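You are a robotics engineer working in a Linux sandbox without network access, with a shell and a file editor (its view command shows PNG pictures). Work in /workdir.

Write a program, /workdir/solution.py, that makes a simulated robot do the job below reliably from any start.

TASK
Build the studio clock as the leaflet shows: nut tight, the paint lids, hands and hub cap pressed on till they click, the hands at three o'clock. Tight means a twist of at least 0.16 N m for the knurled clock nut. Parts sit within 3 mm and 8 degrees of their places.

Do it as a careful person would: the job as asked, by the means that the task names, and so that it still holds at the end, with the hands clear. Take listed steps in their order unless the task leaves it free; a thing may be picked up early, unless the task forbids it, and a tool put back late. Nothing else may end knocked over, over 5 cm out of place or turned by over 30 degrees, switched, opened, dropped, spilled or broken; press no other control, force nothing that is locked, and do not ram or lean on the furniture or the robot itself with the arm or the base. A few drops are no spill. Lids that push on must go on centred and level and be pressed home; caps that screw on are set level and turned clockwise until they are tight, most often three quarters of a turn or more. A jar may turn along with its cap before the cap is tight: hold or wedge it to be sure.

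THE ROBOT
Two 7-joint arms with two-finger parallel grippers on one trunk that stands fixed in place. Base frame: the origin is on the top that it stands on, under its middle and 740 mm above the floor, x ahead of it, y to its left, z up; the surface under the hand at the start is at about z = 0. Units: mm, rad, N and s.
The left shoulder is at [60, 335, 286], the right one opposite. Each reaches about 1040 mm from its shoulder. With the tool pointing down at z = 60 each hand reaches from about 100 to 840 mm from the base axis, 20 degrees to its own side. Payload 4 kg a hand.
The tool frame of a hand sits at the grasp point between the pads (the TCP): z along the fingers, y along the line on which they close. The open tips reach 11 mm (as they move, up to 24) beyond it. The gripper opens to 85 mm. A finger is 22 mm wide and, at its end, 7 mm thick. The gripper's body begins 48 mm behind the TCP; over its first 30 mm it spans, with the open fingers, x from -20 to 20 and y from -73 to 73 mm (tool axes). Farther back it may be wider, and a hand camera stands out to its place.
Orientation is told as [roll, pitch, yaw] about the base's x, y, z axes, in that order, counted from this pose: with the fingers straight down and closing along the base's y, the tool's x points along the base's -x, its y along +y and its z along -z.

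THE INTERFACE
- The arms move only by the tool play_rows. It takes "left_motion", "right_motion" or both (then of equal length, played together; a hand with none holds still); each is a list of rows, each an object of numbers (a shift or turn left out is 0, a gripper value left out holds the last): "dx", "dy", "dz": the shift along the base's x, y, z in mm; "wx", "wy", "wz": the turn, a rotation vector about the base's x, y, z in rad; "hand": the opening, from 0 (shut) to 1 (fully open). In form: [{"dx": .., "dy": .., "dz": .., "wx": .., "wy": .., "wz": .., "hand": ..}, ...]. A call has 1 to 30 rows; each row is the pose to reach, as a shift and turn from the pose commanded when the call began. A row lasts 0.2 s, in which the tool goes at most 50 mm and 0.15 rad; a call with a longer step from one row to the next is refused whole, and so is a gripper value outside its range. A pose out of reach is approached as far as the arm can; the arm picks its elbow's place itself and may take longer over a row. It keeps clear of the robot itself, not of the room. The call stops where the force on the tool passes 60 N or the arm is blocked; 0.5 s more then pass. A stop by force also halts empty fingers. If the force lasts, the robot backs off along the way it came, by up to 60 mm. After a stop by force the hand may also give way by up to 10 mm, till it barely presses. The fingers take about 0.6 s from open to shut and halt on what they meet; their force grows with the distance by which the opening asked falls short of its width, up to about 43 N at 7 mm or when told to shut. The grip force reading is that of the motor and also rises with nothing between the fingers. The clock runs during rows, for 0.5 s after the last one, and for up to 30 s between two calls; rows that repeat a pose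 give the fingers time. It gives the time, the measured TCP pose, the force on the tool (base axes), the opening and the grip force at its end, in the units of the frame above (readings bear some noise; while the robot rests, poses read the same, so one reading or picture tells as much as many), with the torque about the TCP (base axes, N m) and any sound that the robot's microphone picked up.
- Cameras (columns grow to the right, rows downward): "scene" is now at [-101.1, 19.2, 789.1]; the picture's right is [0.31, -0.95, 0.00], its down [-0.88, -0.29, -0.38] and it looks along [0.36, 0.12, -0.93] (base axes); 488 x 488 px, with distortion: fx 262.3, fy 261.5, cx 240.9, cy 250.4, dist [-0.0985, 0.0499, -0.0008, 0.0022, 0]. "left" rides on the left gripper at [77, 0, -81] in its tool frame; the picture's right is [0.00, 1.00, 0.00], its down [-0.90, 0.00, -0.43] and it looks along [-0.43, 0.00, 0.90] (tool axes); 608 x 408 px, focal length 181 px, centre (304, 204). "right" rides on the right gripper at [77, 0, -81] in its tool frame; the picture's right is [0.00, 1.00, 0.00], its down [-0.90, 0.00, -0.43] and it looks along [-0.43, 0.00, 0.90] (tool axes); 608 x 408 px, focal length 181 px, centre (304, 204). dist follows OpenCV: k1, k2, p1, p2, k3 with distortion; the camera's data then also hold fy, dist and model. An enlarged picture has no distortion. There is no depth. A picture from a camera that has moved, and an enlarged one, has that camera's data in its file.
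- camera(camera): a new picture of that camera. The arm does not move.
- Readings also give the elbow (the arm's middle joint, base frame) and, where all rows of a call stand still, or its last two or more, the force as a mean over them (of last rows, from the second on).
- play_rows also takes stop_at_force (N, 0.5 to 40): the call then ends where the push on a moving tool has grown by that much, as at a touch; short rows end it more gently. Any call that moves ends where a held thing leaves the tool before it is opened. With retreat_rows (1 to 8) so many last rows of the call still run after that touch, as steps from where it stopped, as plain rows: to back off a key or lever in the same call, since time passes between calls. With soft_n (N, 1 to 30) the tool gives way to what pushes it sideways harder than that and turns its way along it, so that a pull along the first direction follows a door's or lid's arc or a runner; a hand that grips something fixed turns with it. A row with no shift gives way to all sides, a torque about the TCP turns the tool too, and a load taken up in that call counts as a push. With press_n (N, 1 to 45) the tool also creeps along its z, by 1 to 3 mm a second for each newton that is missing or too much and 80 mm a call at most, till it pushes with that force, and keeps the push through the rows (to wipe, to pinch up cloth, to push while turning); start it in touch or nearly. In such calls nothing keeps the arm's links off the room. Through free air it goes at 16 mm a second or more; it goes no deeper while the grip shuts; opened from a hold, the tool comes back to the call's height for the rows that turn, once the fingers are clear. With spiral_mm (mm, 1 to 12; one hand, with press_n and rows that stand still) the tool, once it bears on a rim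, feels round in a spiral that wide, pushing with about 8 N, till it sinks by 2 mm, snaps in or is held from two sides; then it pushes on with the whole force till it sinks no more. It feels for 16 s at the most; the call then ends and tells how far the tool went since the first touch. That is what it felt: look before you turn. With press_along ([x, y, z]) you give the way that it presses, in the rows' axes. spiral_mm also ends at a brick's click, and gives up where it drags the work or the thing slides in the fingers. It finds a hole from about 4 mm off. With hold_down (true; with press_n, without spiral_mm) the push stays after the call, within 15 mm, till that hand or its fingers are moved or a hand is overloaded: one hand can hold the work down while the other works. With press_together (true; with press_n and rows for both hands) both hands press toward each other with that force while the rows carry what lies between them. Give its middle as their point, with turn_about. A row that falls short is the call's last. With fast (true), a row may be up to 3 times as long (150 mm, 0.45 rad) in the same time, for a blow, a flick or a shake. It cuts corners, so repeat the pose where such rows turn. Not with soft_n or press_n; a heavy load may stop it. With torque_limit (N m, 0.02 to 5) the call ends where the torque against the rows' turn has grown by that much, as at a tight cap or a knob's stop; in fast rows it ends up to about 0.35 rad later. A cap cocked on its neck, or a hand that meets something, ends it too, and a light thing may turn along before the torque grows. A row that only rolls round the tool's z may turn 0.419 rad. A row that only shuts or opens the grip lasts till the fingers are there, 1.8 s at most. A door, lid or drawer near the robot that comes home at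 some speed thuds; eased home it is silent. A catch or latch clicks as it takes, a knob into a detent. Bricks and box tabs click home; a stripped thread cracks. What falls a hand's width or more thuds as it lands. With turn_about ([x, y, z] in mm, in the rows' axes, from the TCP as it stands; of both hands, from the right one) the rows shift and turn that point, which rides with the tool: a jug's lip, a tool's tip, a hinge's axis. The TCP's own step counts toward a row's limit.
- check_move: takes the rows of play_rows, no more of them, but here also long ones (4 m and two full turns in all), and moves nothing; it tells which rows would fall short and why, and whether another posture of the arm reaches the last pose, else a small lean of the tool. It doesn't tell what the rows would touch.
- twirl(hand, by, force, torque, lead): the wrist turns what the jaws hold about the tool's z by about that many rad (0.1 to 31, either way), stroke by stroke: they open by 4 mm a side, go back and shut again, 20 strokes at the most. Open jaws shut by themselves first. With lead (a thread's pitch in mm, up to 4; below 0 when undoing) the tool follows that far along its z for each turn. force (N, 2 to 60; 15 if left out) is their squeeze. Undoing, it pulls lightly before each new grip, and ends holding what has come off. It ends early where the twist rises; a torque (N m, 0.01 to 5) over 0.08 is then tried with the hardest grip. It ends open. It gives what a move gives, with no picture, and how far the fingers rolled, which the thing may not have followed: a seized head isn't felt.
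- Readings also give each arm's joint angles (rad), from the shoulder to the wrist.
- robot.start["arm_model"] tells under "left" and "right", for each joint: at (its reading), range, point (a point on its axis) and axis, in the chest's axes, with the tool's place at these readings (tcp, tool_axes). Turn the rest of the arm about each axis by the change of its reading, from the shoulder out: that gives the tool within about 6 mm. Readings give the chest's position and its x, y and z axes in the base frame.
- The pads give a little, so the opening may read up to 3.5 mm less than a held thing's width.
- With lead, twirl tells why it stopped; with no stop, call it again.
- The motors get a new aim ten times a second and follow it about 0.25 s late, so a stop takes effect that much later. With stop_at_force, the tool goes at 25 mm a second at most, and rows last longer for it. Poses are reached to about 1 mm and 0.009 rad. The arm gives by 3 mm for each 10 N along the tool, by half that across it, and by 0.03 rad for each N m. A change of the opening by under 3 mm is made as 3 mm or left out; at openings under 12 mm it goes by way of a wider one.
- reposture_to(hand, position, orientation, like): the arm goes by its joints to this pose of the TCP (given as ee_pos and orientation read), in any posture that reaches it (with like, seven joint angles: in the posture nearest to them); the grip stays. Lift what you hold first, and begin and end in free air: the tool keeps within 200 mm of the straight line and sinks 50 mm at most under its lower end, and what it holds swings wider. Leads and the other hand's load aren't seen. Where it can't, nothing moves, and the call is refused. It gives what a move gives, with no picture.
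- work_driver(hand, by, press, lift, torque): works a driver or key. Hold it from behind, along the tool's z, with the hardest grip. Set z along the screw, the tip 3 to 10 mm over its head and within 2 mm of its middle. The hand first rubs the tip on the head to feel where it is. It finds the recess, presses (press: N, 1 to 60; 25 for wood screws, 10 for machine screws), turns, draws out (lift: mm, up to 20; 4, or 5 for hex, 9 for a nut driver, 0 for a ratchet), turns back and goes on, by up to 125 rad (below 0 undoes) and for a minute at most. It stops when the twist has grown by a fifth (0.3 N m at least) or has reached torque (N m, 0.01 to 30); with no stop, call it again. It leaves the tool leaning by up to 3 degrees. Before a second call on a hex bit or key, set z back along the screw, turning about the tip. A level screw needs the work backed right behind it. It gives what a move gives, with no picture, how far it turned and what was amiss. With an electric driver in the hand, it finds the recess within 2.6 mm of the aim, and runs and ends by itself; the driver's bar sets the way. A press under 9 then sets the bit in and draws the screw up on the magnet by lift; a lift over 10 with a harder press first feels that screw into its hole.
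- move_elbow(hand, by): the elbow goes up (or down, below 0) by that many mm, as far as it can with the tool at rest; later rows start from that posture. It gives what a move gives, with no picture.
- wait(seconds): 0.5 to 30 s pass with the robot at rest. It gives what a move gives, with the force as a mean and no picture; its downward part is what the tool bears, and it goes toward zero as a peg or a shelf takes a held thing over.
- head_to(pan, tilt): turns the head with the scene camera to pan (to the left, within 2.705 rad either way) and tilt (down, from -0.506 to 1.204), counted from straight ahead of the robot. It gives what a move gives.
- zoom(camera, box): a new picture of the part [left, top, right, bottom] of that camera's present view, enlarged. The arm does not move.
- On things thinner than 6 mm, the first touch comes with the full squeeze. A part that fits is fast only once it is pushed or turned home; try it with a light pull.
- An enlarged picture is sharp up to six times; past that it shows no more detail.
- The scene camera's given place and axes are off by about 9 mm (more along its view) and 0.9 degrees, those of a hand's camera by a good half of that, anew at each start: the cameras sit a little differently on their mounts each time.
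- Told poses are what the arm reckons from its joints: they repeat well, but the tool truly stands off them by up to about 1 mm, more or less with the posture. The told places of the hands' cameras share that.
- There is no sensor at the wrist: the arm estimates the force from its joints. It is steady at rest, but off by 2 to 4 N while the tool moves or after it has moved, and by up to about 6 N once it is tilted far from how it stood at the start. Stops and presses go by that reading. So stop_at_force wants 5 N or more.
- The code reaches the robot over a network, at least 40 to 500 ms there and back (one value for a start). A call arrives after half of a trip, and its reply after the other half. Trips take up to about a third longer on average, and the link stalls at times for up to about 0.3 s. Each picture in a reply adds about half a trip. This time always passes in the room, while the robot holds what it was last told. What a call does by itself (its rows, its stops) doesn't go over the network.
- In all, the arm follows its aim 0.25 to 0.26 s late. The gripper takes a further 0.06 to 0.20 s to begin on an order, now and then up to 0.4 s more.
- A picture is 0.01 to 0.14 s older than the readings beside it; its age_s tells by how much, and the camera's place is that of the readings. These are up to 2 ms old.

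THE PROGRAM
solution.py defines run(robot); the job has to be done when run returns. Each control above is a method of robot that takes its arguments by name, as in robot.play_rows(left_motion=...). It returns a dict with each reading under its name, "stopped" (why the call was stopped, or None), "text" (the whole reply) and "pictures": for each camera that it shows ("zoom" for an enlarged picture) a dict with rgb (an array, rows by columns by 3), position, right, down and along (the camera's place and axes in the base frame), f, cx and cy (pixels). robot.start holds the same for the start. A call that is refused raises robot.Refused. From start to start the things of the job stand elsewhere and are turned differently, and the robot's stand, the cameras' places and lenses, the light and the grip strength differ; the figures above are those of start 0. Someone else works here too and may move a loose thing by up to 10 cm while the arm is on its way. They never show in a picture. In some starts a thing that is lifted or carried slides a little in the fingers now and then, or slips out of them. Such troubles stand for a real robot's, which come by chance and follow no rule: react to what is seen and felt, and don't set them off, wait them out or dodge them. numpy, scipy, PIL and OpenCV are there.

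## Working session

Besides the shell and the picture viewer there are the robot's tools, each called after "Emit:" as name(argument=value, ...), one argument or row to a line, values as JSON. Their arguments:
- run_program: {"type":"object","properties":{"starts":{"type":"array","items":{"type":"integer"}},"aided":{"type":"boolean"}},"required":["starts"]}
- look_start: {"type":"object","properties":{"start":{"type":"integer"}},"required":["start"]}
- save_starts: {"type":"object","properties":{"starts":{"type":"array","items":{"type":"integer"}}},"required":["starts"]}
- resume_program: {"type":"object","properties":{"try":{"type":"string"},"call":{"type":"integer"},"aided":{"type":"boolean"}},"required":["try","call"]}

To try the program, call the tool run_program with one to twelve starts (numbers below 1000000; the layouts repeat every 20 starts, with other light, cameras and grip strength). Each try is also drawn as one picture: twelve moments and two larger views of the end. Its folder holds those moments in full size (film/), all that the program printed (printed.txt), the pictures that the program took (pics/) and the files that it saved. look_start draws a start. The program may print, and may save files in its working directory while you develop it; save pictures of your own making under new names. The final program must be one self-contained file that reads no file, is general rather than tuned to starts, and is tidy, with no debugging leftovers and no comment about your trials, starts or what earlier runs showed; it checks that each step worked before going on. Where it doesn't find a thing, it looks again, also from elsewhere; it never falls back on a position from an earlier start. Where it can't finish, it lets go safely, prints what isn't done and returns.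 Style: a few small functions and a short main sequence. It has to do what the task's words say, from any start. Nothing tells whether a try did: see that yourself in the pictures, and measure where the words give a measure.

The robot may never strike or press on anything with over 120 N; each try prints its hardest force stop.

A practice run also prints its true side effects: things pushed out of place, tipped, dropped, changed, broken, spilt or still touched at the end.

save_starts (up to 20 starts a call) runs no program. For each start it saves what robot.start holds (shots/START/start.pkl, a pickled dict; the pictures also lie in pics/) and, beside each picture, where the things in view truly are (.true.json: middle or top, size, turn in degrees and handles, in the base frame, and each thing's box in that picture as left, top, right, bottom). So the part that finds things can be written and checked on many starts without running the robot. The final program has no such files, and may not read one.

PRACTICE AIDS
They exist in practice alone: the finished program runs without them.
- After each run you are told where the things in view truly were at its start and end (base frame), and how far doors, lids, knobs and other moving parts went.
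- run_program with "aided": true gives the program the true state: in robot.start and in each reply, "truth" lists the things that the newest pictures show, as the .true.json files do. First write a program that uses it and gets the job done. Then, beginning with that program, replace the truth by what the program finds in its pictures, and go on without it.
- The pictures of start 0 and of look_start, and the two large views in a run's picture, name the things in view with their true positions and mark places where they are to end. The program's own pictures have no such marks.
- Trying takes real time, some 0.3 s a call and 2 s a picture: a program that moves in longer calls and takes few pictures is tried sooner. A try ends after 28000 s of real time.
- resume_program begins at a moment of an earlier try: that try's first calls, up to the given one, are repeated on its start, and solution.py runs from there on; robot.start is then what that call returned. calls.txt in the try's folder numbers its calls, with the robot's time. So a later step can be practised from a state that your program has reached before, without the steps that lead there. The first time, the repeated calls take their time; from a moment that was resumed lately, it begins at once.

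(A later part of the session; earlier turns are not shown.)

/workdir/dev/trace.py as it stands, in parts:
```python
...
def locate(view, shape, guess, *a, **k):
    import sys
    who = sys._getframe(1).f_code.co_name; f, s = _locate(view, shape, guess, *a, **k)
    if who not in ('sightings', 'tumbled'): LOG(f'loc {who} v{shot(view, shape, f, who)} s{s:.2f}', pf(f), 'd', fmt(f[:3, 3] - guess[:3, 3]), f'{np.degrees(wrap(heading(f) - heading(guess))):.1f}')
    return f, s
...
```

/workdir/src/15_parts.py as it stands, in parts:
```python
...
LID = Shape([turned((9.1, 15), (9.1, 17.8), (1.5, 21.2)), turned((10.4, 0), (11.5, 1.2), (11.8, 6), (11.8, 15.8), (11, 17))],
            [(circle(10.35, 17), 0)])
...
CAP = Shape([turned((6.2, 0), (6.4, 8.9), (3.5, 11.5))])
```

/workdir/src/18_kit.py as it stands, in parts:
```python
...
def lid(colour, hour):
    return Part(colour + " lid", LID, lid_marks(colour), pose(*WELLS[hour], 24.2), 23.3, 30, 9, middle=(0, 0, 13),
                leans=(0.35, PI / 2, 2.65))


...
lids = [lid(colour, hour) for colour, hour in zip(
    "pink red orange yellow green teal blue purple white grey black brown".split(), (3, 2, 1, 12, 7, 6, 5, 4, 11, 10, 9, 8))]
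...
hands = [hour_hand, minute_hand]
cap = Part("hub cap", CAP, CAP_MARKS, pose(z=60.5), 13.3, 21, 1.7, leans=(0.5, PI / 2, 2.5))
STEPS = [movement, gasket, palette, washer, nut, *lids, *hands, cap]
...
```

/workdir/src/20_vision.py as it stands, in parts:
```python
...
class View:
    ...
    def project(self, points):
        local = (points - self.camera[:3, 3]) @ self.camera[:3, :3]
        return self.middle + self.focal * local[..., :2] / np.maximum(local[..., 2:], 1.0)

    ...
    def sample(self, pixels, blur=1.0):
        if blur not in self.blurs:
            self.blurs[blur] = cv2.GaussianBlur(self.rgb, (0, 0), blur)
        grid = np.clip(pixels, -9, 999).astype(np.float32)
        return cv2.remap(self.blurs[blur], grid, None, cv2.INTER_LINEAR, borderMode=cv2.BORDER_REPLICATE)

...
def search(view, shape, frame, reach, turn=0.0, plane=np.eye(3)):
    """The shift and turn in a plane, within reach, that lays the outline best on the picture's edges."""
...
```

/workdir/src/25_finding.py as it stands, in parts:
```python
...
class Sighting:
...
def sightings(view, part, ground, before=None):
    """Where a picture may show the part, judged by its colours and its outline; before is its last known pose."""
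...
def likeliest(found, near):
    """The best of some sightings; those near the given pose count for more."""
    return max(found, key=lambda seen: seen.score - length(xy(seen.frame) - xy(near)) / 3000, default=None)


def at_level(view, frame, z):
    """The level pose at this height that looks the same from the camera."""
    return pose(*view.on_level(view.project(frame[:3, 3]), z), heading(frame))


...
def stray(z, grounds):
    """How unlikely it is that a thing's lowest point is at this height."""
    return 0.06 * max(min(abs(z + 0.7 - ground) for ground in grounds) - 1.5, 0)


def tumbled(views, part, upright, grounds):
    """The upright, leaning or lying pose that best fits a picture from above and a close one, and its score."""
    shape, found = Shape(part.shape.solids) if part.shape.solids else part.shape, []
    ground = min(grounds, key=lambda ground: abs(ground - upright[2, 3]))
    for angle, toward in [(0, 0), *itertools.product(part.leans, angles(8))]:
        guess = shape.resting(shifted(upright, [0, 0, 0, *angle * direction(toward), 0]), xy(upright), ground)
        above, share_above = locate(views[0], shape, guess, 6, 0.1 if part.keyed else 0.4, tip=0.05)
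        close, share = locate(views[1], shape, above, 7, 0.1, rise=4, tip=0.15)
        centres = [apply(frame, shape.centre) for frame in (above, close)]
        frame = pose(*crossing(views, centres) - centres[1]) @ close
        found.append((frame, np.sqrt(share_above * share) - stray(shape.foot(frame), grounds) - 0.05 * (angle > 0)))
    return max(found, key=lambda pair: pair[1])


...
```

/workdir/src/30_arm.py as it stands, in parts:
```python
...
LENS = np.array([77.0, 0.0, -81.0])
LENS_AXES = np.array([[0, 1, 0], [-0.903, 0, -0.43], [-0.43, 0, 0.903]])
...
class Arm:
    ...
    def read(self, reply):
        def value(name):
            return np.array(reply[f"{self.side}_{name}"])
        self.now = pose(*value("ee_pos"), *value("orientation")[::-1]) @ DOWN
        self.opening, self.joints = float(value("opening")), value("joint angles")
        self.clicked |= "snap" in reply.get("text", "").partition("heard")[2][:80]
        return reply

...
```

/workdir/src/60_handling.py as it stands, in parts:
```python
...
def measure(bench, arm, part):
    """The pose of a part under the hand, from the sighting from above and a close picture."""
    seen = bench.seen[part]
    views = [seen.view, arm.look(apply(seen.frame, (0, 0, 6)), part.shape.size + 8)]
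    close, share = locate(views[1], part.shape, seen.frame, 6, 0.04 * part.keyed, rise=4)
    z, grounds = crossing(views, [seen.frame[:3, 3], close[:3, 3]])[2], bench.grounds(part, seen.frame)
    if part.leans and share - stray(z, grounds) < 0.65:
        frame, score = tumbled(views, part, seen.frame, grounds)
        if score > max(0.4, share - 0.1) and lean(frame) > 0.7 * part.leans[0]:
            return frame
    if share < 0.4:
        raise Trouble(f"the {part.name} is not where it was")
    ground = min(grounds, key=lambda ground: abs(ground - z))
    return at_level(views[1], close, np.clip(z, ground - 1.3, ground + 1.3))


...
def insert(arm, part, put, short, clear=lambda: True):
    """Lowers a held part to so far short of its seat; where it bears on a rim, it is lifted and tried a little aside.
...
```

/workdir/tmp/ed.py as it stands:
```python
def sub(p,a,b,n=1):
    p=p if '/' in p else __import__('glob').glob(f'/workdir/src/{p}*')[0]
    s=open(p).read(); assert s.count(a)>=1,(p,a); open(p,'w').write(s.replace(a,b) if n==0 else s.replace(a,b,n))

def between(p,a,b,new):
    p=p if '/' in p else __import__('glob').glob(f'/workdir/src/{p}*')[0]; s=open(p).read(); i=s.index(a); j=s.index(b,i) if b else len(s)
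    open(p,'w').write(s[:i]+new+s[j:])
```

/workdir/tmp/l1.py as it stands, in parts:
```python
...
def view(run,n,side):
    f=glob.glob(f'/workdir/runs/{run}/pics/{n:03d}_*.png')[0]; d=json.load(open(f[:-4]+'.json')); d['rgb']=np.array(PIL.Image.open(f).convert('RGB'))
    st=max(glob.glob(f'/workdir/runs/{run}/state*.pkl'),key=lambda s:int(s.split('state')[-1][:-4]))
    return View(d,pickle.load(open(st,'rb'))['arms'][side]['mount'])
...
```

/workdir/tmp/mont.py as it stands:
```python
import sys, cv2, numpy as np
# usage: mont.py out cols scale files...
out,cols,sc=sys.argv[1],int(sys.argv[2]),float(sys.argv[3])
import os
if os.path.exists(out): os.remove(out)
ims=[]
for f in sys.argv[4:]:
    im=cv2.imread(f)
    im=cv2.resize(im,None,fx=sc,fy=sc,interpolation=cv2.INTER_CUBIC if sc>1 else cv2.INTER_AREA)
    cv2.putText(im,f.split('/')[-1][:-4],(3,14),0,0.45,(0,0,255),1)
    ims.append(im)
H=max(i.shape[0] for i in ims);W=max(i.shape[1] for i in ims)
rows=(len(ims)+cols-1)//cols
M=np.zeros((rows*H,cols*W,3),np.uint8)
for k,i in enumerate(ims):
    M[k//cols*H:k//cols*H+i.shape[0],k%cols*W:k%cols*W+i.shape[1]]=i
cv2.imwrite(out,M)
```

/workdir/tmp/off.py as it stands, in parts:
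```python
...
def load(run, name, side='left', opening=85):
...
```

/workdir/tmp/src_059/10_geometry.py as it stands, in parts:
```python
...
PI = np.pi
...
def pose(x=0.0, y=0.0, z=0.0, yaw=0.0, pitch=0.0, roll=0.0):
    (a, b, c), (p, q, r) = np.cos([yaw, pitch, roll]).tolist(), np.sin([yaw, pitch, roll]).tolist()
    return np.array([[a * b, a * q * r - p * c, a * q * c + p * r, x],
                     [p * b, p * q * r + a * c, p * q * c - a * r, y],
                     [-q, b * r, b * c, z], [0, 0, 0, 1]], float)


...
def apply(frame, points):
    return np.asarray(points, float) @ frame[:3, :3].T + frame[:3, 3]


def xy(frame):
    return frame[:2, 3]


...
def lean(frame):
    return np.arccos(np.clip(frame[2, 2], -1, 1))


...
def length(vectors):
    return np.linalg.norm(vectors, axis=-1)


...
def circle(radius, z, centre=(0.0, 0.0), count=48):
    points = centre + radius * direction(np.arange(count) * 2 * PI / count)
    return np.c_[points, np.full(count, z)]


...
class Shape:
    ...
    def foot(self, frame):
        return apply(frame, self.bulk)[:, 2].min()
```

View /workdir/tmp/m.png

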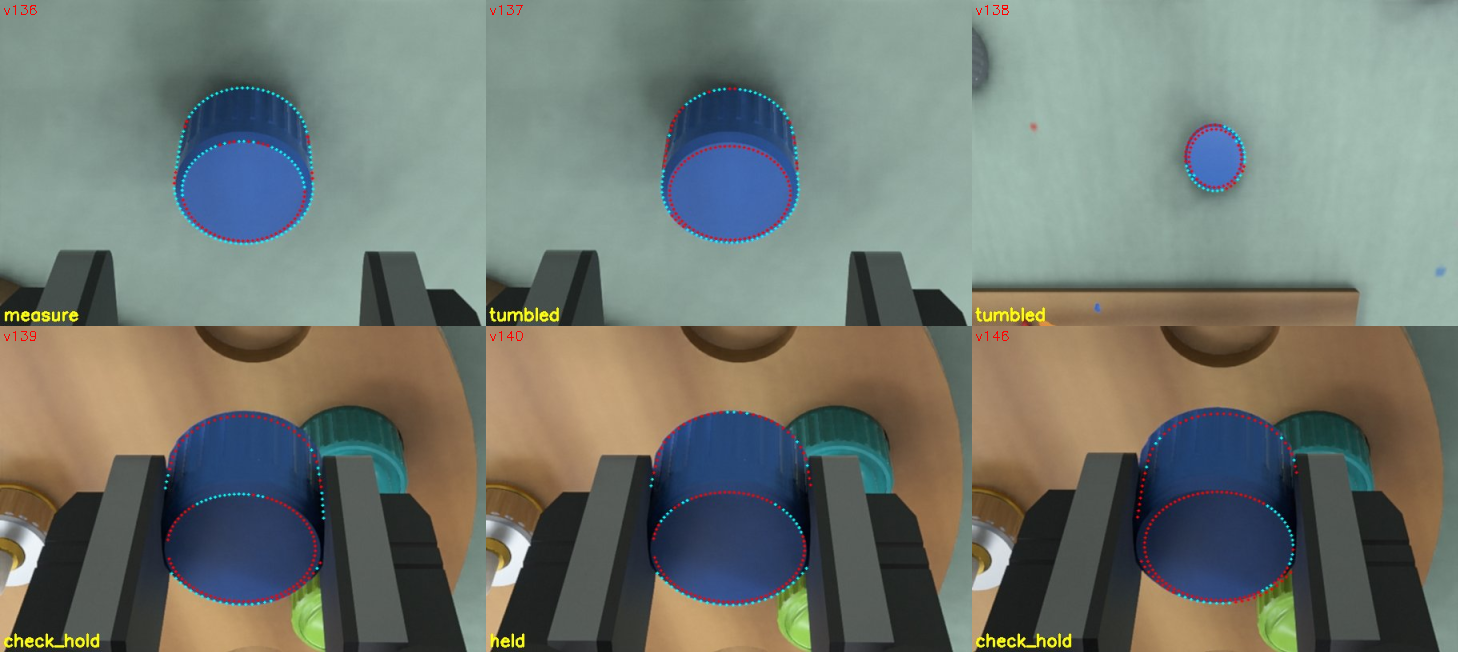

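View /workdir/runs/060_start83/film.png

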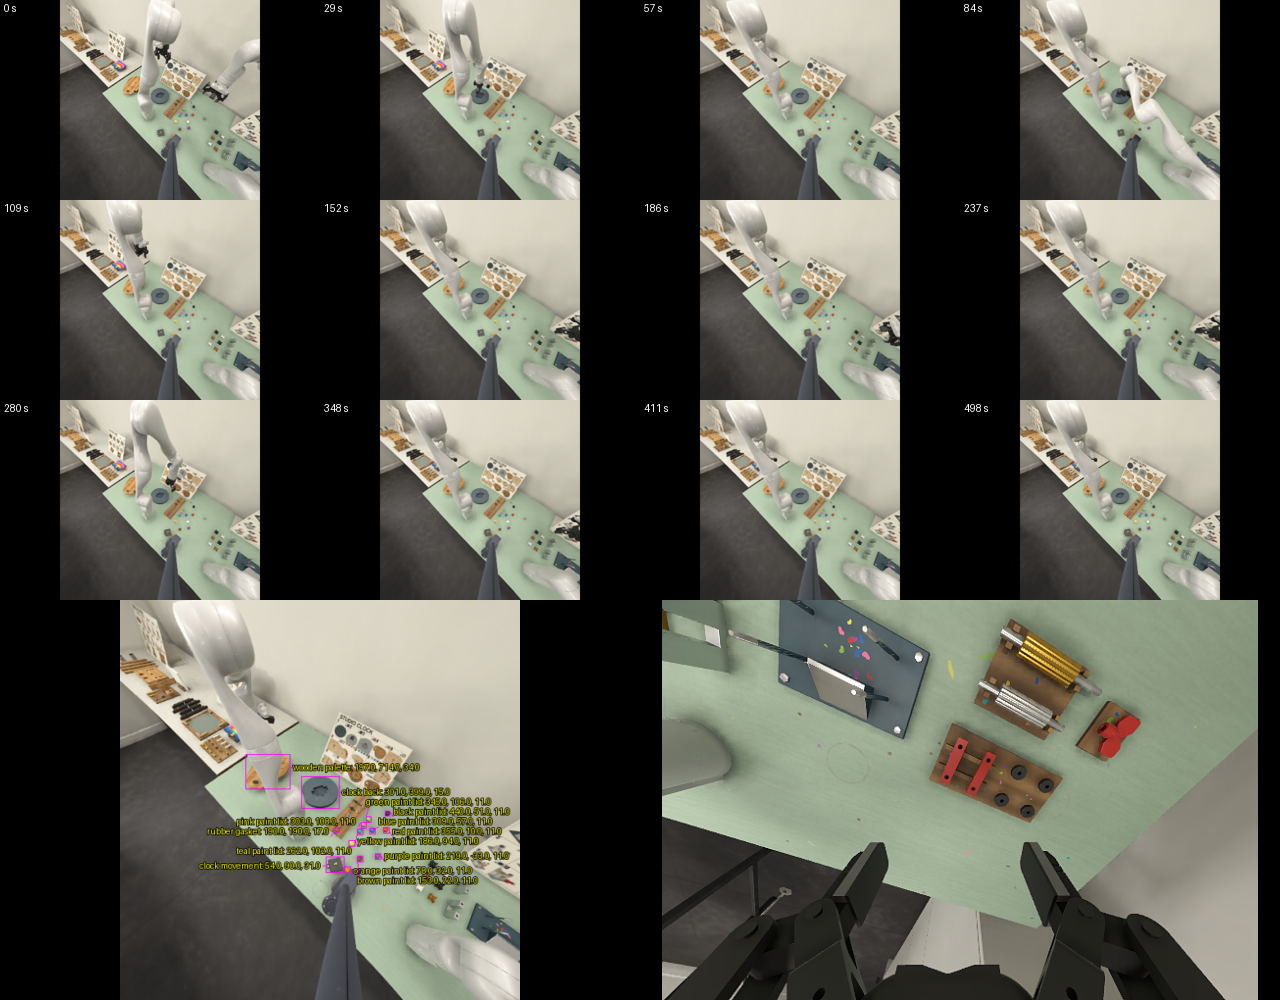

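```bash
cd /workdir && cat tmp/off.py; cat dev/drop.py tmp/drops.py; ls runs/060_start93/pics | grep png | tail -42 | tr '\n' ' '; grep -n "zoom\|camera" runs/060_start93/calls.txt | sed -n '/^51[0-9]/,$p' | head -8 | cut -c1-150; grep -h -B2 tumbled runs/05[89]*/log.txt runs/060*/log.txt | grep -v "^--" | cut -c1-120 | paste - - - | sed 's/  */ /g' | cut -c1-230 | head -60
```

```text
import sys, json, pickle, glob, numpy as np, PIL.Image
src = ''.join(open(f).read() for f in sorted(glob.glob('/workdir/src/*.py')))
import types; S = types.ModuleType('S'); sys.modules['S'] = S; exec(src, S.__dict__); globals().update({k: v for k, v in S.__dict__.items() if not k.startswith('__')})
np.set_printoptions(precision=2, suppress=True, linewidth=200)
def load(run, name, side='left', opening=85):
    j = json.load(open(f'/workdir/runs/{run}/pics/{name}.json')); j['rgb'] = np.array(PIL.Image.open(f'/workdir/runs/{run}/pics/{name}.png').convert('RGB'))
    D = pickle.load(open(sorted(glob.glob(f'/workdir/runs/{run}/state*.pkl'), key=lambda s: int(s.split('state')[-1][:-4]))[-1], 'rb'))
    v = View(j, D['arms'][side != 'left']['mount'])
    cam = np.eye(4); cam[:3, :3] = Rotation.from_matrix(LENS_AXES.T).as_matrix(); cam[:3, 3] = LENS
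    if 'zoom' not in name:
        now = v.told @ np.linalg.inv(cam); v.blockers = [apply(now, s) for s in (PALM, finger(opening, 1), finger(opening, -1))]
    return v


# ======== practice only: lets parts fall once, to try the recovery
_hover = hover; _dropped = set()
def hover(B, arm, part):
    key = int(B.first[1] // 10) if hasattr(B, 'first') else 0
    if part.name in DROPS(B) and part not in _dropped:
        _dropped.add(part); arm.go(at_height(arm.stance, CARRY)); goal = arm.stance.copy(); goal[:2] += 60 * (xy(B.clock) - goal[:2]) / length(xy(B.clock) - goal[:2])
        rows = [arm.row(s) for s in arm.line([goal], 20, 0.1)]; rows[0]['hand'] = (part.gape + 4) / 85
        arm.play(rows); arm.rejoin(arm.stance[3]); arm.grip(0); print('let fall', part.name); LOG('LET FALL', part.name); raise Trouble('practice drop')
    return _hover(B, arm, part)


_WHAT = {(202, 125): ["teal lid", "hub cap"], (333, 261): ["pink lid", "grey lid", "hour hand"], (266, 281): ["gasket", "minute hand", "white lid"],
         (359, 284): ["washer", "black lid", "blue lid"], (186, 149): ["red lid", "teal lid", "brown lid"], (290, 256): ["yellow lid", "purple lid", "hub cap"]}
_first = []
def DROPS(B):
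    if not _first: _first.append(min(_WHAT, key=lambda c: length(xy(B.clock) - c)))
    return _WHAT[_first[0]]
_hover0 = hover
def hover(B, arm, part):
    DROPS(B); return _hover0(B, arm, part)
520_zoom.png 521_zoom.png 524_zoom.png 527_zoom.png 536_left.png 540_zoom.png 541_zoom.png 544_left.png 545_zoom.png 546_zoom.png 547_zoom.png 548_zoom.png 550_left.png 551_zoom.png 552_zoom.png 553_zoom.png 555_zoom.png 557_left.png 558_zoom.png 559_zoom.png 560_zoom.png 561_zoom.png 566_zoom.png 569_zoom.png 574_zoom.png 582_left.png 587_zoom.png 590_zoom.png 595_zoom.png 603_left.png 608_zoom.png 611_zoom.png 616_zoom.png 623_left.png 629_zoom.png 632_zoom.png 637_zoom.png 644_left.png 649_zoom.png 653_zoom.png 658_zoom.png 665_left.png 510:510 830.3 s zoom
511:511 830.5 s zoom
512:512 830.6 s zoom
513:513 830.7 s zoom
518:518 841.8 s zoom
521:521 845.9 s zoom
526:526 857.8 s zoom
533:533 873.7 s camera
 loc measure v99 s0.56 [364.41 -90.74 -0.64 0. 0. ] d [ 0.36 -0.07 -0.12] 0.0	 crossing [364.23 -90.67 -0.76]	 tumbled v100 v101 0.82 [364.56 -92.02 -0.76] axis [-0.04 0.13 0.99]
 loc measure v49 s0.09 [321.02 -26.18 9.46 0. 0. ] d [-6.21 -7.92 0.69] 0.0	 crossing [324.01 -22.13 8.9 ]	 tumbled v50 v51 0.25 [321.75 -23.16 10.03] axis [0.21 0.05 0.98]
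 loc measure v154 s0.64 [ 447.8 -227.3 0.08 0. 0. ] d [0.06 0.84 3.26] 0.0	 crossing [ 447.76 -228.1 -1.27]	 tumbled v155 v156 0.47 [ 447.82 -226.66 -1.14] axis [ 0. -0.06 1. ]
 loc measure v141 s0.00 [ 226.73 -112.42 0.41 0. 0. ] d [-2.25 -7.2 0. ] 0.0	 crossing [ 227.45 -108.62 -1.26]	 tumbled v142 v143 0.04 [ 226.9 -114.16 11.51] axis [0. 0.3 0.95]
 loc measure v160 s0.39 [ 317.22 -250.99 -4.25 0. 0. ] d [ 0.83 -1.8 -0.3 ] 0.0	 crossing [ 316.54 -249.19 -0.73]	 tumbled v161 v162 0.44 [ 317.01 -249.45 -2.76] axis [-0.01 0.04 1. ]
 loc measure v163 s0.51 [ 317.01 -248.64 0.06 0. 0. ] d [0.51 0.16 3.39] 0.0	 crossing [ 316.75 -248.78 -0.05]	 tumbled v164 v165 0.28 [ 317.75 -251.17 -5.69] axis [-0.02 0.04 1. ]
 loc measure v109 s0.01 [ 209.58 -299.26 0.27 0. 0. ] d [ 2.7 -0.45 -0. ] 0.0	 crossing [ 208.16 -299.21 1.02]	 tumbled v110 v111 0.00 [ 210.36 -300.27 -0.26] axis [-0. 0. 1.]
 loc measure v149 s0.49 [ 407.61 -241.28 -1.46 0. 0. ] d [ 0.24 -0.66 -1.82] 0.0	 crossing [ 407.4 -240.7 -2.64]	 tumbled v150 v151 0.99 [ 407.39 -240.71 -1.99] axis [0. 0. 1.]
 loc measure v157 s0.51 [ 518.95 -264.56 -1.74 0. 0. ] d [-0.17 -0.1 1.16] 0.0	 crossing [ 519.13 -264.47 -1.36]	 tumbled v158 v159 0.49 [ 521.86 -261.34 1.72] axis [-0.15 -0.14 0.98]
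 loc measure v45 s0.07 [340.76 402.18 8.81 0. 0. ] d [ 1.08 -7.41 -0.17] 0.0	 crossing [338.26 407.35 -1.29]	 tumbled v46 v47 0.24 [338.26 407.33 -1.5 ] axis [0.02 0. 1. ]
 loc measure v97 s0.57 [358.9 356.78 0. 0. 0. ] d [ 0.93 -0.76 0.64] 0.0	 crossing [358.42 357.52 -1.39]	 tumbled v98 v99 0.77 [358.8 356.19 -1.57] axis [-0.04 0.14 0.99]
 loc measure v129 s0.77 [192.09 360.67 0.2 0. 0. ] d [ 0.38 -1.31 1.51] 0.0	 crossing [192.05 361.68 -5.35]	 tumbled v130 v131 0.69 [191.97 361.81 -5.6 ] axis [0.01 0. 1. ]
 loc measure v152 s0.56 [ 375.3 -216.68 -0.58 0. 0. ] d [-0.29 -0.76 2.66] 0.0	 crossing [ 375.31 -216.23 -0.96]	 tumbled v153 v154 0.66 [ 375.44 -216.34 -2.34] axis [-0.02 0.01 1. ]
 loc measure v47 s0.07 [307.45 61.69 9.99 0. 0. ] d [-6.36 6.68 0.66] 0.0	 crossing [310.92 58.54 11.35]	 tumbled v48 v49 0.24 [309.48 57.13 10.25] axis [0.16 0.15 0.97]
 loc measure v151 s0.60 [ 447. -249.69 -0.31 0. 0. ] d [ 0.08 -0.65 1.65] 0.0	 crossing [ 446.78 -249.09 -1.61]	 tumbled v152 v153 0.57 [ 447.27 -249.04 -1.81] axis [-0.01 0.03 1. ]
 loc measure v155 s0.65 [ 523.85 -221.74 -0.65 0. 0. ] d [ 0.3 -0.6 1.4] 0.0	 crossing [ 523.48 -221.21 -2.14]	 tumbled v156 v157 0.58 [ 523.86 -221.65 -2.15] axis [-0.05 0.05 1. ]
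 loc measure v169 s0.55 [ 71.24 -37.12 -0.23 0. 0. ] d [ 0.59 -0.42 0.64] 0.0	 crossing [ 70.63 -36.74 -1.09]	 tumbled v170 v171 0.74 [ 71.13 -37.01 -1.09] axis [-0.05 0.03 1. ]
 loc measure v174 s0.60 [ 72.01 -37.57 0.14 -0.23 0. ] d [ 1.23 -0.49 0.58] 0.0	 crossing [ 70.86 -37.05 -1.33]	 tumbled v175 v176 0.68 [ 71.39 -37.37 -1.22] axis [-0.05 0.03 1. ]
 loc measure v114 s0.00 [227.18 -28.93 0.86 0. 0. ] d [4.2 1.2 0. ] 0.0	 crossing [224.81 -30.45 5.27]	 tumbled v115 v116 -0.05 [225.13 -25.75 4.16] axis [-0.06 -0.35 0.94]
 loc measure v153 s0.40 [ 268.53 -194.19 -0.56 0. 0. ] d [ 0.71 -0.74 2.02] 0.0	 crossing [ 267.75 -193.58 -2.59]	 tumbled v154 v155 0.30 [ 266.65 -193.36 -4.52] axis [-0. -0.02 1. ]
 loc measure v50 s0.21 [241.89 -5.66 7.64 0. 0. ] d [-2.1 3.31 1.88] 0.0	 crossing [244.27 -7.66 2.81]	 tumbled v51 v52 0.75 [243.46 -13.58 6.63] axis [0.01 0.58 0.81]
 loc measure v152 s0.51 [ 256.63 -335.3 -1.75 0. 0. ] d [0.53 0.01 0.78] 0.0	 crossing [ 256.36 -335.36 -1.49]	 tumbled v153 v154 0.48 [ 256.43 -334.5 -3.33] axis [-0.01 -0.07 1. ]
 loc measure v183 s0.64 [156.8 311.44 0.59 0. 0. ] d [-0.03 1.03 0.59] 0.0	 crossing [156.98 310.87 1.02]	 tumbled v184 v185 0.95 [156.94 310.85 1.03] axis [ 0.01 -0. 1. ]
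 loc measure v151 s0.63 [ 322.17 -255.34 0.21 0. 0. ] d [0.17 0.77 0.21] 0.0	 crossing [ 322.08 -256.1 -1.2 ]	 tumbled v152 v153 0.46 [ 322.03 -255.24 -2.09] axis [ 0.01 -0.05 1. ]
 loc measure v11 s0.16 [ 14.85 122.87 1.58 53.81 0. ] d [-0.16 -6.45 1.31] -1.7	 crossing [ 13.54 127.34 5.54]	 tumbled v12 v13 0.28 [ 13.86 127.95 3.73] axis [-0.02 -0.02 1. ]
 loc measure v151 s0.64 [ 558.28 -150.6 -0.27 0. 0. ] d [ 0.01 -0.85 -0.27] 0.0	 crossing [ 558.11 -149.9 -1.53]	 tumbled v152 v153 0.56 [ 557.79 -149.65 -3.33] axis [ 0.03 -0.01 1. ]
 loc measure v140 s0.32 [361.8 68.5 -1.76 0. 0. ] d [ 2.84 -8.84 -2.56] 0.0	 crossing [358.84 77.16 14.36]	 tumbled v141 v142 0.55 [349.36 74.71 18.07] axis [0.99 0.15 0.05]
 loc measure v237 s0.50 [516.71 68.95 -1.95 0. 0. ] d [ 1.75 0.23 -1.95] 0.0	 crossing [514.94 68.79 0.78]	 tumbled v238 v239 0.59 [519.58 72.29 4.3 ] axis [-0.82 -0.57 -0.07]
 loc measure v112 s0.01 [ 203.72 -274.83 0.4 0. 0. ] d [ 1.45 6.89 -0.6 ] 0.0	 crossing [ 202.2 -281.51 12.14]	 tumbled v113 v114 0.10 [ 194.99 -276.39 12.98] axis [ 0.12 -0.29 0.95]
 loc measure v157 s0.42 [ 442.4 -246.25 -0.7 0. 0. ] d [ 0.78 -1.04 -0.7 ] 0.0	 crossing [ 441.68 -245.21 -3.09]	 tumbled v158 v159 0.47 [ 441.01 -244.2 18.97] axis [ 0.26 -0.29 -0.92]
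 loc measure v160 s0.30 [ 327.98 -275.55 0.22 165.77 0. ] d [1.43 0.62 0.22] 0.0	 crossing [ 327.27 -276.17 -0.85]	 tumbled v161 v162 0.75 [ 328.64 -264.87 11.56] axis [-0.02 -1. 0.02]
 loc measure v163 s0.47 [418.58 116.97 -1.37 18.13 0. ] d [ 0.03 -0.08 -1.37] 0.0	 crossing [418.57 117.01 -1.44]	 tumbled v164 v165 0.56 [418.9 116.92 -2.88] axis [-0.04 0.02 1. ]
 loc measure v152 s0.61 [ 260.45 -233.64 0.39 0. 0. ] d [-0.05 -0.71 0.39] 0.0	 crossing [ 260.6 -233.03 -0.81]	 tumbled v153 v154 0.88 [ 260.42 -233.41 -0.6 ] axis [0.01 0.05 1. ]
 loc measure v169 s0.40 [ 421.99 -144.61 1.28 0. 0. ] d [1.06 1.28 1.28] 0.0	 crossing [ 421.23 -145.96 -1.49]	 tumbled v170 v171 0.67 [ 421.62 -145.14 -0.99] axis [-0.04 -0.07 1. ]
 loc measure v49 s0.07 [248.72 131.48 9.55 0. 0. ] d [-6.02 7.02 1.55] 0.0	 crossing [251.88 128.05 9.95]	 tumbled v50 v51 0.28 [253.34 127.42 11.05] axis [-0.15 0.12 0.98]
 loc measure v155 s0.60 [ 428.8 -138.31 0.16 0. 0. ] d [0.92 0.14 0.16] 0.0	 crossing [ 428.19 -138.63 -0.89]	 tumbled v156 v157 0.70 [ 428.39 -138.27 -1.78] axis [-0.02 -0.02 1. ]
 loc measure v151 s0.47 [233.59 77.54 7.89 0. 0. ] d [0.06 1.07 3.06] 0.0	 crossing [233.42 76.47 5.66]	 tumbled v152 v153 0.86 [233.27 76.26 7.1 ] axis [-0. 0.01 1. ]
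 loc measure v166 s0.62 [ 445.34 -197.1 0.32 0. 0. ] d [-0.38 0.77 0.32] 0.0	 crossing [ 445.56 -197.81 -1.16]	 tumbled v167 v168 0.38 [ 445.66 -198.37 -3.13] axis [0. 0.08 1. ]
 loc measure v136 s0.70 [290.8 336.05 4.39 0. 0. ] d [ 0.44 -0.82 0.55] 0.0	 crossing [290.37 336.86 2.96]	 tumbled v137 v138 0.70 [290.47 336.57 2.81] axis [-0.03 0.05 1. ]
 loc measure v143 s0.74 [291.28 336.76 4.4 0.23 0. ] d [ 0.42 -0.97 0.81] 0.0	 crossing [290.83 337.69 2.77]	 tumbled v144 v145 0.77 [290.99 337.34 2.7 ] axis [-0.03 0.05 1. ]
 loc measure v150 s0.69 [291.7 337.02 4.42 0.33 0. ] d [ 0.62 -0.87 0.57] 0.0	 crossing [291.16 337.9 2.78]	 tumbled v151 v152 0.72 [291.31 337.49 2.75] axis [-0.03 0.06 1. ]
 loc measure v157 s0.71 [291.76 337.32 4.52 0.57 0. ] d [ 0.38 -0.9 0.7 ] 0.0	 crossing [291.35 338.18 3.02]	 tumbled v158 v159 0.71 [291.42 337.95 2.84] axis [-0.03 0.04 1. ]
 loc measure v164 s0.67 [292.68 337.16 4.33 0.86 0. ] d [ 0.72 -0.89 0.61] 0.0	 crossing [292.07 338.07 2.6 ]	 tumbled v165 v166 0.75 [292.2 337.73 2.47] axis [-0.03 0.06 1. ]
```

```bash
cd /workdir && cat > tmp/t_up.py <<'EOF'
exec(open('/workdir/tmp/off.py').read())
run='060_start93'; part=[p for p in lids if p.name=='blue lid'][0]
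cam=np.eye(4); cam[:3,:3]=Rotation.from_matrix(LENS_AXES.T).as_matrix(); cam[:3,3]=LENS
for a,b in (('566','569'),('587','590'),('608','611'),('629','632'),('649','653')):
    views=[load(run,a+'_zoom'),load(run,b+'_zoom')]
    seen=likeliest(sightings(views[0],part,0),pose(290,337))
    for leans in (part.leans,(PI,)):
        f,s=tumbled(views,replace(part,leans=leans),seen.frame,(0,8))
        print(a,len(leans),round(s,2),f[:3,3],f[:3,2],'foot',round(part.shape.foot(f),1))
EOF
python3 tmp/t_up.py
```

```text
566 3 0.7 [290.37 336.65   2.75] [-0.02  0.04  1.  ] foot 2.2
566 1 0.86 [290.22 337.16  20.12] [ 0. -0. -1.] foot -1.1
587 3 0.77 [291.   337.32   2.71] [-0.03  0.06  1.  ] foot 2.0
587 1 0.86 [290.64 338.05  19.91] [ 0.   -0.01 -1.  ] foot -1.3
608 3 0.75 [291.29 337.52   2.69] [-0.03  0.06  1.  ] foot 1.9
608 1 0.83 [290.95 338.25  19.97] [ 0.01 -0.01 -1.  ] foot -1.2
629 3 0.73 [291.47 337.89   2.91] [-0.03  0.05  1.  ] foot 2.3
629 1 0.75 [291.09 338.56  20.08] [ 0.   -0.01 -1.  ] foot -1.1
649 3 0.77 [292.16 337.76   2.56] [-0.03  0.04  1.  ] foot 2.0
649 1 0.82 [291.93 338.39  19.84] [ 0.   -0.01 -1.  ] foot -1.4
```

```bash
cd /workdir && cat > tmp/collect.py <<'EOF'
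exec(open('/workdir/tmp/off.py').read())
import re,os
from multiprocessing import Pool
def one(run):
    out=[]; log=open(f'/workdir/runs/{run}/log.txt').read().split('\n')
    if not glob.glob(f'/workdir/runs/{run}/state*.pkl'): return out
    D=pickle.load(open(sorted(glob.glob(f'/workdir/runs/{run}/state*.pkl'), key=lambda s:int(s.split('state')[-1][:-4]))[-1],'rb'))
    J=[(int(os.path.basename(f).split('_')[0]),json.load(open(f))) for f in glob.glob(f'/workdir/runs/{run}/pics/*_zoom.json')]; J.sort(key=lambda t:t[0])
    part=None; used=0
    for i,l in enumerate(log):
        m=re.search(r'take (.*) #(\d+)',l)
        if m: part=m[1]; call=int(m[2])
        m=re.search(r'choose \S+ (left|right)',l)
        if m: side=m[1]
        m=re.search(r'refind True \S+ \[(.*)\]',l)
        if m: rf=np.array(m[1].split(),float)
        m=re.search(r'loc measure v(\d+) s(\S+) \[(.*?)\]',l)
        if m and part and ('lid' in part or 'cap' in part):
            p=np.array(m[3].split(),float); size=(LID if 'lid' in part else CAP).size
            def ok(j,r,q):
                d=q-np.array(j['position']); z=d@np.array(j['along'])
                if z<20: return False
                px=np.array([j['cx'],j['cy']])+j['f']*np.array([d@np.array(j['right']),d@np.array(j['down'])])/z
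                return abs(j['f']*r/z/204-1)<0.3 and length(px-(304,204))<90
            c=[k for k,(n,j) in enumerate(J) if n>max(used,call) and j['position'][2]<190 and j['f']>700 and ok(j,size+8,np.r_[rf[:2],6])]
            if not c: continue
            k=c[0]; used=J[k][0]
            out.append(dict(run=run,part=part,side=side,above=J[k-1][0],close=J[k][0],refind=rf,meas=p,share=float(m[2]),v=int(m[1]),tumbled=log[i+2] if 'tumbled' in log[i+2] else ''))
    return out
runs=[os.path.basename(r) for r in sorted(glob.glob('/workdir/runs/05[3-9]_*')+glob.glob('/workdir/runs/060_*')) if os.path.exists(r+'/log.txt')]
with Pool(4) as P: S_=sum(P.map(one,runs),[])
pickle.dump(S_,open('/workdir/tmp/lids.pkl','wb')); print(len(runs),len(S_))
EOF
nproc; python3 tmp/collect.py
cat > tmp/t_relief.py <<'EOF'
exec(open('/workdir/tmp/off.py').read())
import collections
L=pickle.load(open('/workdir/tmp/lids.pkl','rb')); R=collections.defaultdict(list)
def relief(view,frame):
    rr=np.arange(2,10.1,0.5)
    pts=np.array([circle(r,17.3,count=24) for r in rr])
    c=view.sample(view.project(apply(frame,pts)),2.0).sum(-1)
    d=np.abs(c[2:]-2*c[1:-1]+c[:-2])
    return np.mean(d.max(0))/(c.mean()+60)*100
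for s in L:
    if 'lid' not in s['part'] or s['share']<0.55: continue
    v=load(s['run'],f"{s['close']:03d}_zoom",s['side']); f=pose(*s['meas'][:3])
    r=relief(v,f); up=s['run']=='060_start93' and s['part']=='blue lid' and s['meas'][0]<400
    R[s['part']+(' UP' if up else '')].append(r)
for k,x in R.items(): print(k,len(x),np.percentile(x,[0,10,50,100]))
EOF
python3 tmp/t_relief.py
```

```text
2
33 0
```

```bash
cd /workdir && python3 -c "
import json
for n in (566,569): print(json.load(open(f'runs/060_start93/pics/{n}_zoom.json')))"; grep -n "take " runs/060_start93/log.txt | head -8
```

```text
{'position': [290.3, 341.8, 195.2], 'right': [-1.0, 0.0043, -0.0004], 'down': [0.0037, 0.9034, 0.4289], 'along': [0.0023, 0.4289, -0.9034], 'f': 492.6, 'cx': 309.6, 'cy': 437.9, 'age_s': 0.03}
{'position': [333.8, 262.2, 142.9], 'right': [-0.8668, -0.4987, -0.0001], 'down': [-0.4259, 0.74, 0.5207], 'along': [-0.2595, 0.4513, -0.8538], 'f': 1082.9, 'cx': 320.8, 'cy': 142.2, 'age_s': 0.046}
19:   take movement #38 t89
45:   take gasket #63 t135
83:   take palette #105 t203
121:   take washer #137 t242
141:   take nut #156 t271
273:   take pink lid #298 t486
285:   take pink lid #309 t500
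309:   take red lid #333 t533
```

```bash
cd /workdir && sed -i "s/return abs(j\['f'\]\*r\/z\/204-1)<0.3 and length/return length/; s/j\['f'\]>700/j['f']>1000/" tmp/collect.py && python3 tmp/collect.py && python3 tmp/t_relief.py
```

```text
33 367
pink lid 29 [ 7.96  8.24  9.63 12.68]
red lid 28 [11.01 11.69 13.8  17.93]
orange lid 30 [ 9.    9.68 11.55 15.94]
yellow lid 27 [ 7.45  7.91  9.47 11.52]
green lid 26 [ 8.28  9.23  9.99 14.05]
teal lid 28 [ 8.12  9.81 12.44 15.45]
blue lid 27 [10.32 11.03 13.08 17.42]
purple lid 26 [ 9.21  9.87 11.24 15.23]
white lid 24 [ 5.22  6.49  8.08 10.56]
grey lid 17 [ 9.16  9.51 10.51 14.38]
black lid 24 [19.83 24.4  25.36 37.31]
brown lid 27 [14.75 15.13 19.6  29.96]
blue lid UP 5 [1.38 1.38 1.39 1.47]
```

```bash
cd /workdir && cat > tmp/e3.py <<'EOF'
import sys; sys.path.insert(0,'/workdir/tmp')
from ed import *
sub('25','''def tumbled(views,''','''def wrong_end(view, part, frame):
    """How unlikely this pose is by the end that it shows: a lid's underside is plain, its top has a rim."""
    ray = view.camera[:3, 3] - apply(frame, part.shape.centre)
    facing = ray @ frame[:3, 2] / length(ray)
    if part not in lids or abs(facing) < 0.35:
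        return 0.0
    z, outer = (17.3, 10.1) if facing > 0 else (0, 8.1)
    face_points = apply(frame, [circle(radius, z, count=24) for radius in np.arange(2, outer, 0.5)])
    tones = view.sample(view.project(face_points), 2.0).sum(-1)
    plain = np.abs(np.diff(tones, 2, 0)).max(0).mean() < 0.038 * (tones.mean() + 60)
    return 0.4 * (plain == (facing > 0))


def tumbled(views,''')
sub('25','''        found.append((frame, np.sqrt(share_above * share) - stray(shape.foot(frame), grounds) - 0.05 * (angle > 0)))''',
'''        doubt = stray(shape.foot(frame), grounds) + wrong_end(views[1], part, close) + 0.05 * (angle > 0)
        found.append((frame, np.sqrt(share_above * share) - doubt))''')
sub('18','leans=(0.35, PI / 2, 2.65))','leans=(0.35, PI / 2, 2.65, PI))')
sub('18','leans=(0.5, PI / 2, 2.5))','leans=(0.5, PI / 2, 2.5, PI))')
sub('60','''    if part.leans and share - stray(z, grounds) < 0.65:''','''    share -= wrong_end(views[1], part, close)
    if part.leans and share - stray(z, grounds) < 0.65:''')
EOF
python3 tmp/e3.py; cat > tmp/t_meas.py <<'EOF'
exec(open('/workdir/tmp/off.py').read())
from multiprocessing import Pool
L=pickle.load(open('/workdir/tmp/lids.pkl','rb')); P={p.name:p for p in STEPS}
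class B:
    def grounds(self,part,frame): return part.grounds
class A:
    def look(self,*a): return self.v
def one(s):
    part=P[s['part']]; b,a=B(),A()
    try:
        a.v=load(s['run'],f"{s['close']:03d}_zoom",s['side']); above=load(s['run'],f"{s['above']:03d}_zoom",s['side'])
    except Exception as e: return None
    b.seen={part:Sighting(1,pose(*s['refind'][:3]),above)}
    try: f=S.measure(b,a,part); r=f'lean {lean(f):.2f} {f[:3,3]} {f[:3,2]}' if lean(f)>0.1 else ''
    except S.Trouble: r='TROUBLE'
    old=s['tumbled'].strip()
    if r or (old and float(old.split()[-1][:-1])<0.95): return f"{s['run']} {s['part']} v{s['v']} s{s['share']} | {r} | {old[8:]}"
with Pool(2) as Q:
    for r in Q.imap(one,L):
        if r: print(r)
EOF
time python3 tmp/t_meas.py 2>&1 | sed 's/  */ /g' | cut -c1-200
```

```text
multiprocessing.pool.RemoteTraceback: 
"""
Traceback (most recent call last):
 File "/workdir/tmp/t_meas.py", line 17, in one
 if r or (old and float(old.split()[-1][:-1])<0.95): return f"{s['run']} {s['part']} v{s['v']} s{s['share']} | {r} | {old[8:]}"
 ~~~~~^^^^^^^^^^^^^^^^^^^^^^
ValueError: could not convert string to float: ''
"""

The above exception was the direct cause of the following exception:

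Traceback (most recent call last):
 File "/workdir/tmp/t_meas.py", line 19, in <module>
 for r in Q.imap(one,L):
 ~~~~~~^^^^^^^
ValueError: could not convert string to float: ''
real	0m1.633s
user	0m2.461s
sys	0m0.272s
```

```bash
cd /workdir && sed -i "s/float(old.split()\[-1\]\[:-1\])/float(old.replace(']','').split()[-1])/" tmp/t_meas.py && time python3 tmp/t_meas.py 2>&1 | sed 's/  */ /g' | cut -c1-200
```

```text
053_start2 hub cap v204 s0.43 | lean 1.61 [511.88 166.85 5.15] [-0.36 -0.93 -0.04] | v205 v206 0.74 [511.88 166.85 5.15] axis [-0.36 -0.93 -0.04]
053_start2 hub cap v207 s0.38 | lean 1.59 [448.19 -84.09 5.59] [-0.51 -0.86 -0.02] | v208 v209 0.79 [448.17 -84.09 5.52] axis [-0.5 -0.86 -0.02]
053_start2 hub cap v210 s0.39 | lean 1.63 [349.36 -87.96 6.07] [-0.83 -0.56 -0.06] | v211 v212 0.59 [349.28 -87.86 6.28] axis [-0.82 -0.56 -0.08]
053_start2 hub cap v213 s0.36 | lean 2.55 [416.15 -91.45 9.78] [ 0.55 -0.06 -0.83] | v214 v215 0.58 [416.1 -90.41 1.71] axis [ 0.45 -0.18 0.88]
053_start2 hub cap v216 s0.31 | lean 2.44 [ 340.65 -135.8 9.2 ] [-0.52 0.38 -0.76] | v217 v218 0.55 [ 340.5 -135.73 9.17] axis [-0.49 0.37 -0.79]
059_start62 red lid v141 s0.0 | TROUBLE | v142 v143 0.04 [ 226.9 -114.16 11.51] axis [0. 0.3 0.95]
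059_start67 grey lid v160 s0.39 | lean 3.11 [ 316.93 -249.18 15.9 ] [-0.03 0.01 -1. ] | v161 v162 0.44 [ 317.01 -249.45 -2.76] axis [-0.01 0.04 1. ]
059_start72 orange lid v109 s0.01 | TROUBLE | v110 v111 0.00 [ 210.36 -300.27 -0.26] axis [-0. 0. 1.]
059_start77 yellow lid v114 s0.0 | TROUBLE | v115 v116 -0.05 [225.13 -25.75 4.16] axis [-0.06 -0.35 0.94]
060_start85 pink lid v140 s0.32 | lean 1.52 [349.34 74.73 18.12] [0.99 0.15 0.05] | v141 v142 0.55 [349.36 74.71 18.07] axis [0.99 0.15 0.05]
060_start85 hub cap v237 s0.5 | lean 1.65 [519.33 72.11 4.87] [-0.82 -0.56 -0.08] | v238 v239 0.59 [519.58 72.29 4.3 ] axis [-0.82 -0.57 -0.07]
060_start86 orange lid v112 s0.01 | TROUBLE | v113 v114 0.10 [ 194.99 -276.39 12.98] axis [ 0.12 -0.29 0.95]
060_start86 grey lid v157 s0.42 | lean 2.74 [ 441.04 -244.1 18.67] [ 0.25 -0.3 -0.92] | v158 v159 0.47 [ 441.01 -244.2 18.97] axis [ 0.26 -0.29 -0.92]
060_start86 grey lid v160 s0.3 | lean 1.55 [ 328.59 -264.87 11.57] [-0.02 -1. 0.02] | v161 v162 0.75 [ 328.64 -264.87 11.56] axis [-0.02 -1. 0.02]
060_start93 blue lid v136 s0.7 | lean 3.14 [290.23 337.14 20.12] [ 0. -0. -1.] | v137 v138 0.70 [290.47 336.57 2.81] axis [-0.03 0.05 1. ]
060_start93 blue lid v143 s0.74 | lean 3.13 [290.64 338.04 19.93] [ 0. -0.01 -1. ] | v144 v145 0.77 [290.99 337.34 2.7 ] axis [-0.03 0.05 1. ]
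060_start93 blue lid v150 s0.69 | lean 3.13 [290.93 338.25 19.99] [ 0.01 -0.01 -1. ] | v151 v152 0.72 [291.31 337.49 2.75] axis [-0.03 0.06 1. ]
060_start93 blue lid v157 s0.71 | lean 3.13 [291.1 338.55 20.14] [ 0.01 -0.01 -1. ] | v158 v159 0.71 [291.42 337.95 2.84] axis [-0.03 0.04 1. ]
060_start93 blue lid v164 s0.67 | lean 3.13 [291.89 338.46 19.82] [ 0.01 -0.01 -1. ] | v165 v166 0.75 [292.2 337.73 2.47] axis [-0.03 0.06 1. ]
real	1m33.580s
user	2m57.050s
sys	0m2.629s
```

```bash
cd /workdir && python3 tmp/mont.py tmp/m.png 3 0.8 runs/059_start67/v160.jpg runs/059_start67/v162.jpg runs/060_start86/v157.jpg runs/060_start86/v158.jpg runs/060_start86/v159.jpg runs/060_start85/v141.jpg; python3 - <<'EOF'
import pickle,numpy as np,collections
L=pickle.load(open('/workdir/tmp/lids.pkl','rb')); R=collections.defaultdict(list)
for s in L: R[s['part']].append(s['share'])
for k,x in R.items(): print(k,len(x),np.percentile(x,[0,10,50]).round(2))
EOF
```

```text
pink lid 30 [0.32 0.68 0.82]
red lid 29 [0.   0.75 0.82]
orange lid 32 [0.01 0.7  0.82]
yellow lid 28 [0.   0.79 0.86]
green lid 26 [0.67 0.69 0.8 ]
teal lid 28 [0.67 0.74 0.8 ]
blue lid 32 [0.67 0.71 0.82]
purple lid 27 [0.47 0.67 0.82]
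white lid 25 [0.49 0.8  0.86]
grey lid 27 [0.3  0.4  0.62]
black lid 24 [0.69 0.7  0.79]
brown lid 27 [0.55 0.65 0.75]
hub cap 32 [0.31 0.39 0.81]
```

View /workdir/tmp/m.png

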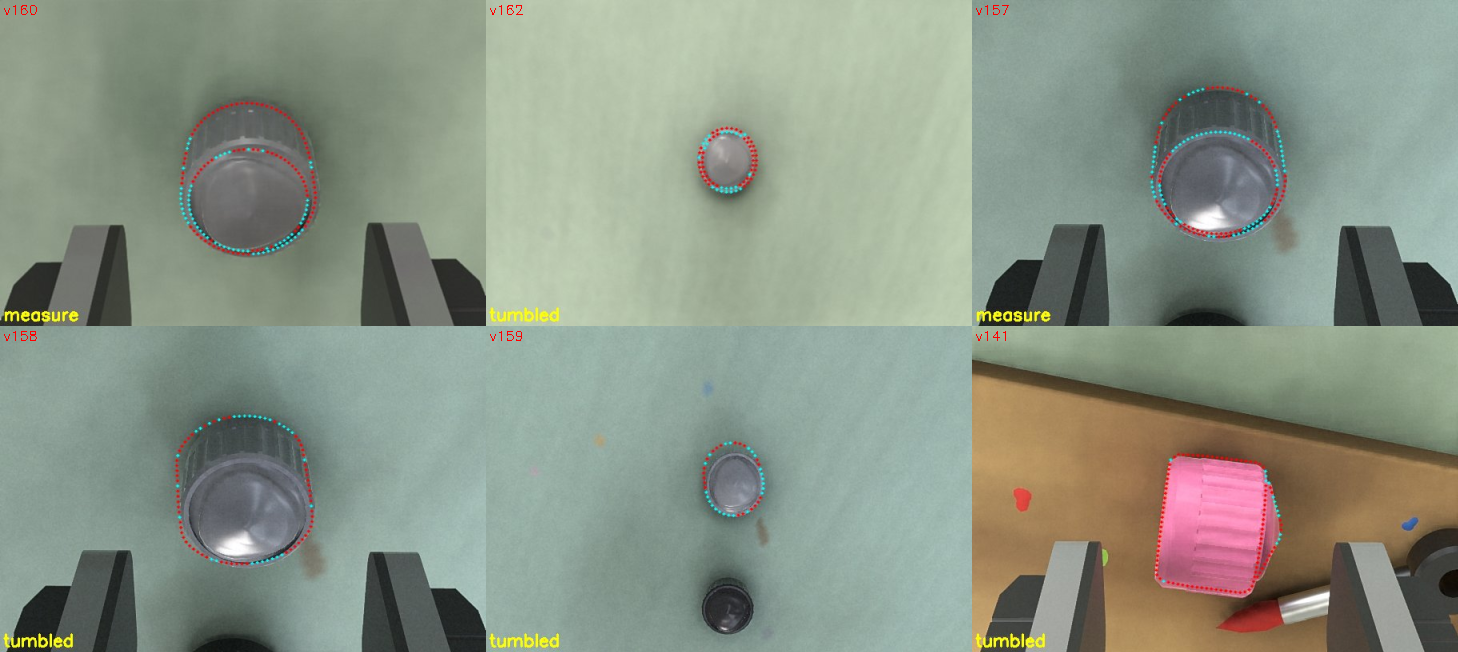

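```bash
cd /workdir && cat > tmp/t_chroma.py <<'EOF'
exec(open('/workdir/tmp/off.py').read())
import collections
L=pickle.load(open('/workdir/tmp/lids.pkl','rb')); P={p.name:p for p in STEPS}; R=collections.defaultdict(list)
for s in L:
    if s['share']<0.25 or (s['tumbled'] and 'grey' not in s['part']): continue
    part=P[s['part']]; row=[]
    for k in (0,1,2,4):
        v=load(s['run'],f"{s['close']:03d}_zoom",s['side']); m=v.rgb.mean(-1,keepdims=True); v.rgb=v.rgb+k*(v.rgb-m)
        f,sh=locate(v,part.shape,pose(*s['refind'][:3]),6,0,rise=4)
        p=xy(at_level(v,f,0)); p0=p if k==0 else p0
        row+=[sh,length(p-p0)]
    R[s['part']].append(row)
for k,x in R.items():
    x=np.array(x); print(k,len(x),'min',x[:,::2].min(0),'med',np.median(x[:,::2],0),'shift max',x[:,3::2].max(0),'med',np.median(x[:,3::2],0))
EOF
python3 tmp/t_chroma.py
```

```text
pink lid 27 min [0.68 0.78 0.77 0.73] med [0.81 0.86 0.87 0.84] shift max [0.05 0.05 0.06] med [0.01 0.02 0.02]
red lid 28 min [0.72 0.73 0.73 0.7 ] med [0.83 0.84 0.84 0.81] shift max [0.04 0.05 0.05] med [0.01 0.02 0.02]
orange lid 30 min [0.7  0.73 0.72 0.72] med [0.82 0.84 0.82 0.79] shift max [0.06 0.07 0.07] med [0.02 0.02 0.02]
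yellow lid 27 min [0.79 0.79 0.77 0.69] med [0.86 0.86 0.82 0.8 ] shift max [0.04 0.04 0.04] med [0.01 0.02 0.02]
green lid 26 min [0.67 0.8  0.83 0.77] med [0.79 0.89 0.89 0.86] shift max [0.05 0.05 0.07] med [0.03 0.04 0.04]
teal lid 27 min [0.67 0.8  0.81 0.77] med [0.8  0.84 0.87 0.86] shift max [0.04 0.06 0.06] med [0.01 0.02 0.03]
blue lid 27 min [0.73 0.79 0.79 0.77] med [0.83 0.87 0.85 0.83] shift max [0.03 0.04 0.05] med [0.01 0.02 0.02]
purple lid 24 min [0.71 0.77 0.8  0.77] med [0.82 0.87 0.89 0.85] shift max [0.05 0.06 0.07] med [0.01 0.02 0.03]
white lid 24 min [0.7  0.7  0.73 0.74] med [0.87 0.87 0.88 0.88] shift max [0.01 0.01 0.02] med [0. 0. 0.]
grey lid 27 min [0.27 0.29 0.31 0.31] med [0.61 0.64 0.71 0.78] shift max [0.75 0.86 0.86] med [0.01 0.03 0.05]
black lid 24 min [0.69 0.69 0.68 0.67] med [0.8  0.79 0.78 0.79] shift max [0.   0.01 0.02] med [0. 0. 0.]
brown lid 24 min [0.65 0.7  0.74 0.77] med [0.77 0.79 0.8  0.81] shift max [0.03 0.04 0.05] med [0.01 0.02 0.02]
hub cap 26 min [0.74 0.67 0.71 0.71] med [0.83 0.84 0.85 0.86] shift max [0.09 0.08 0.09] med [0.01 0.02 0.02]
```

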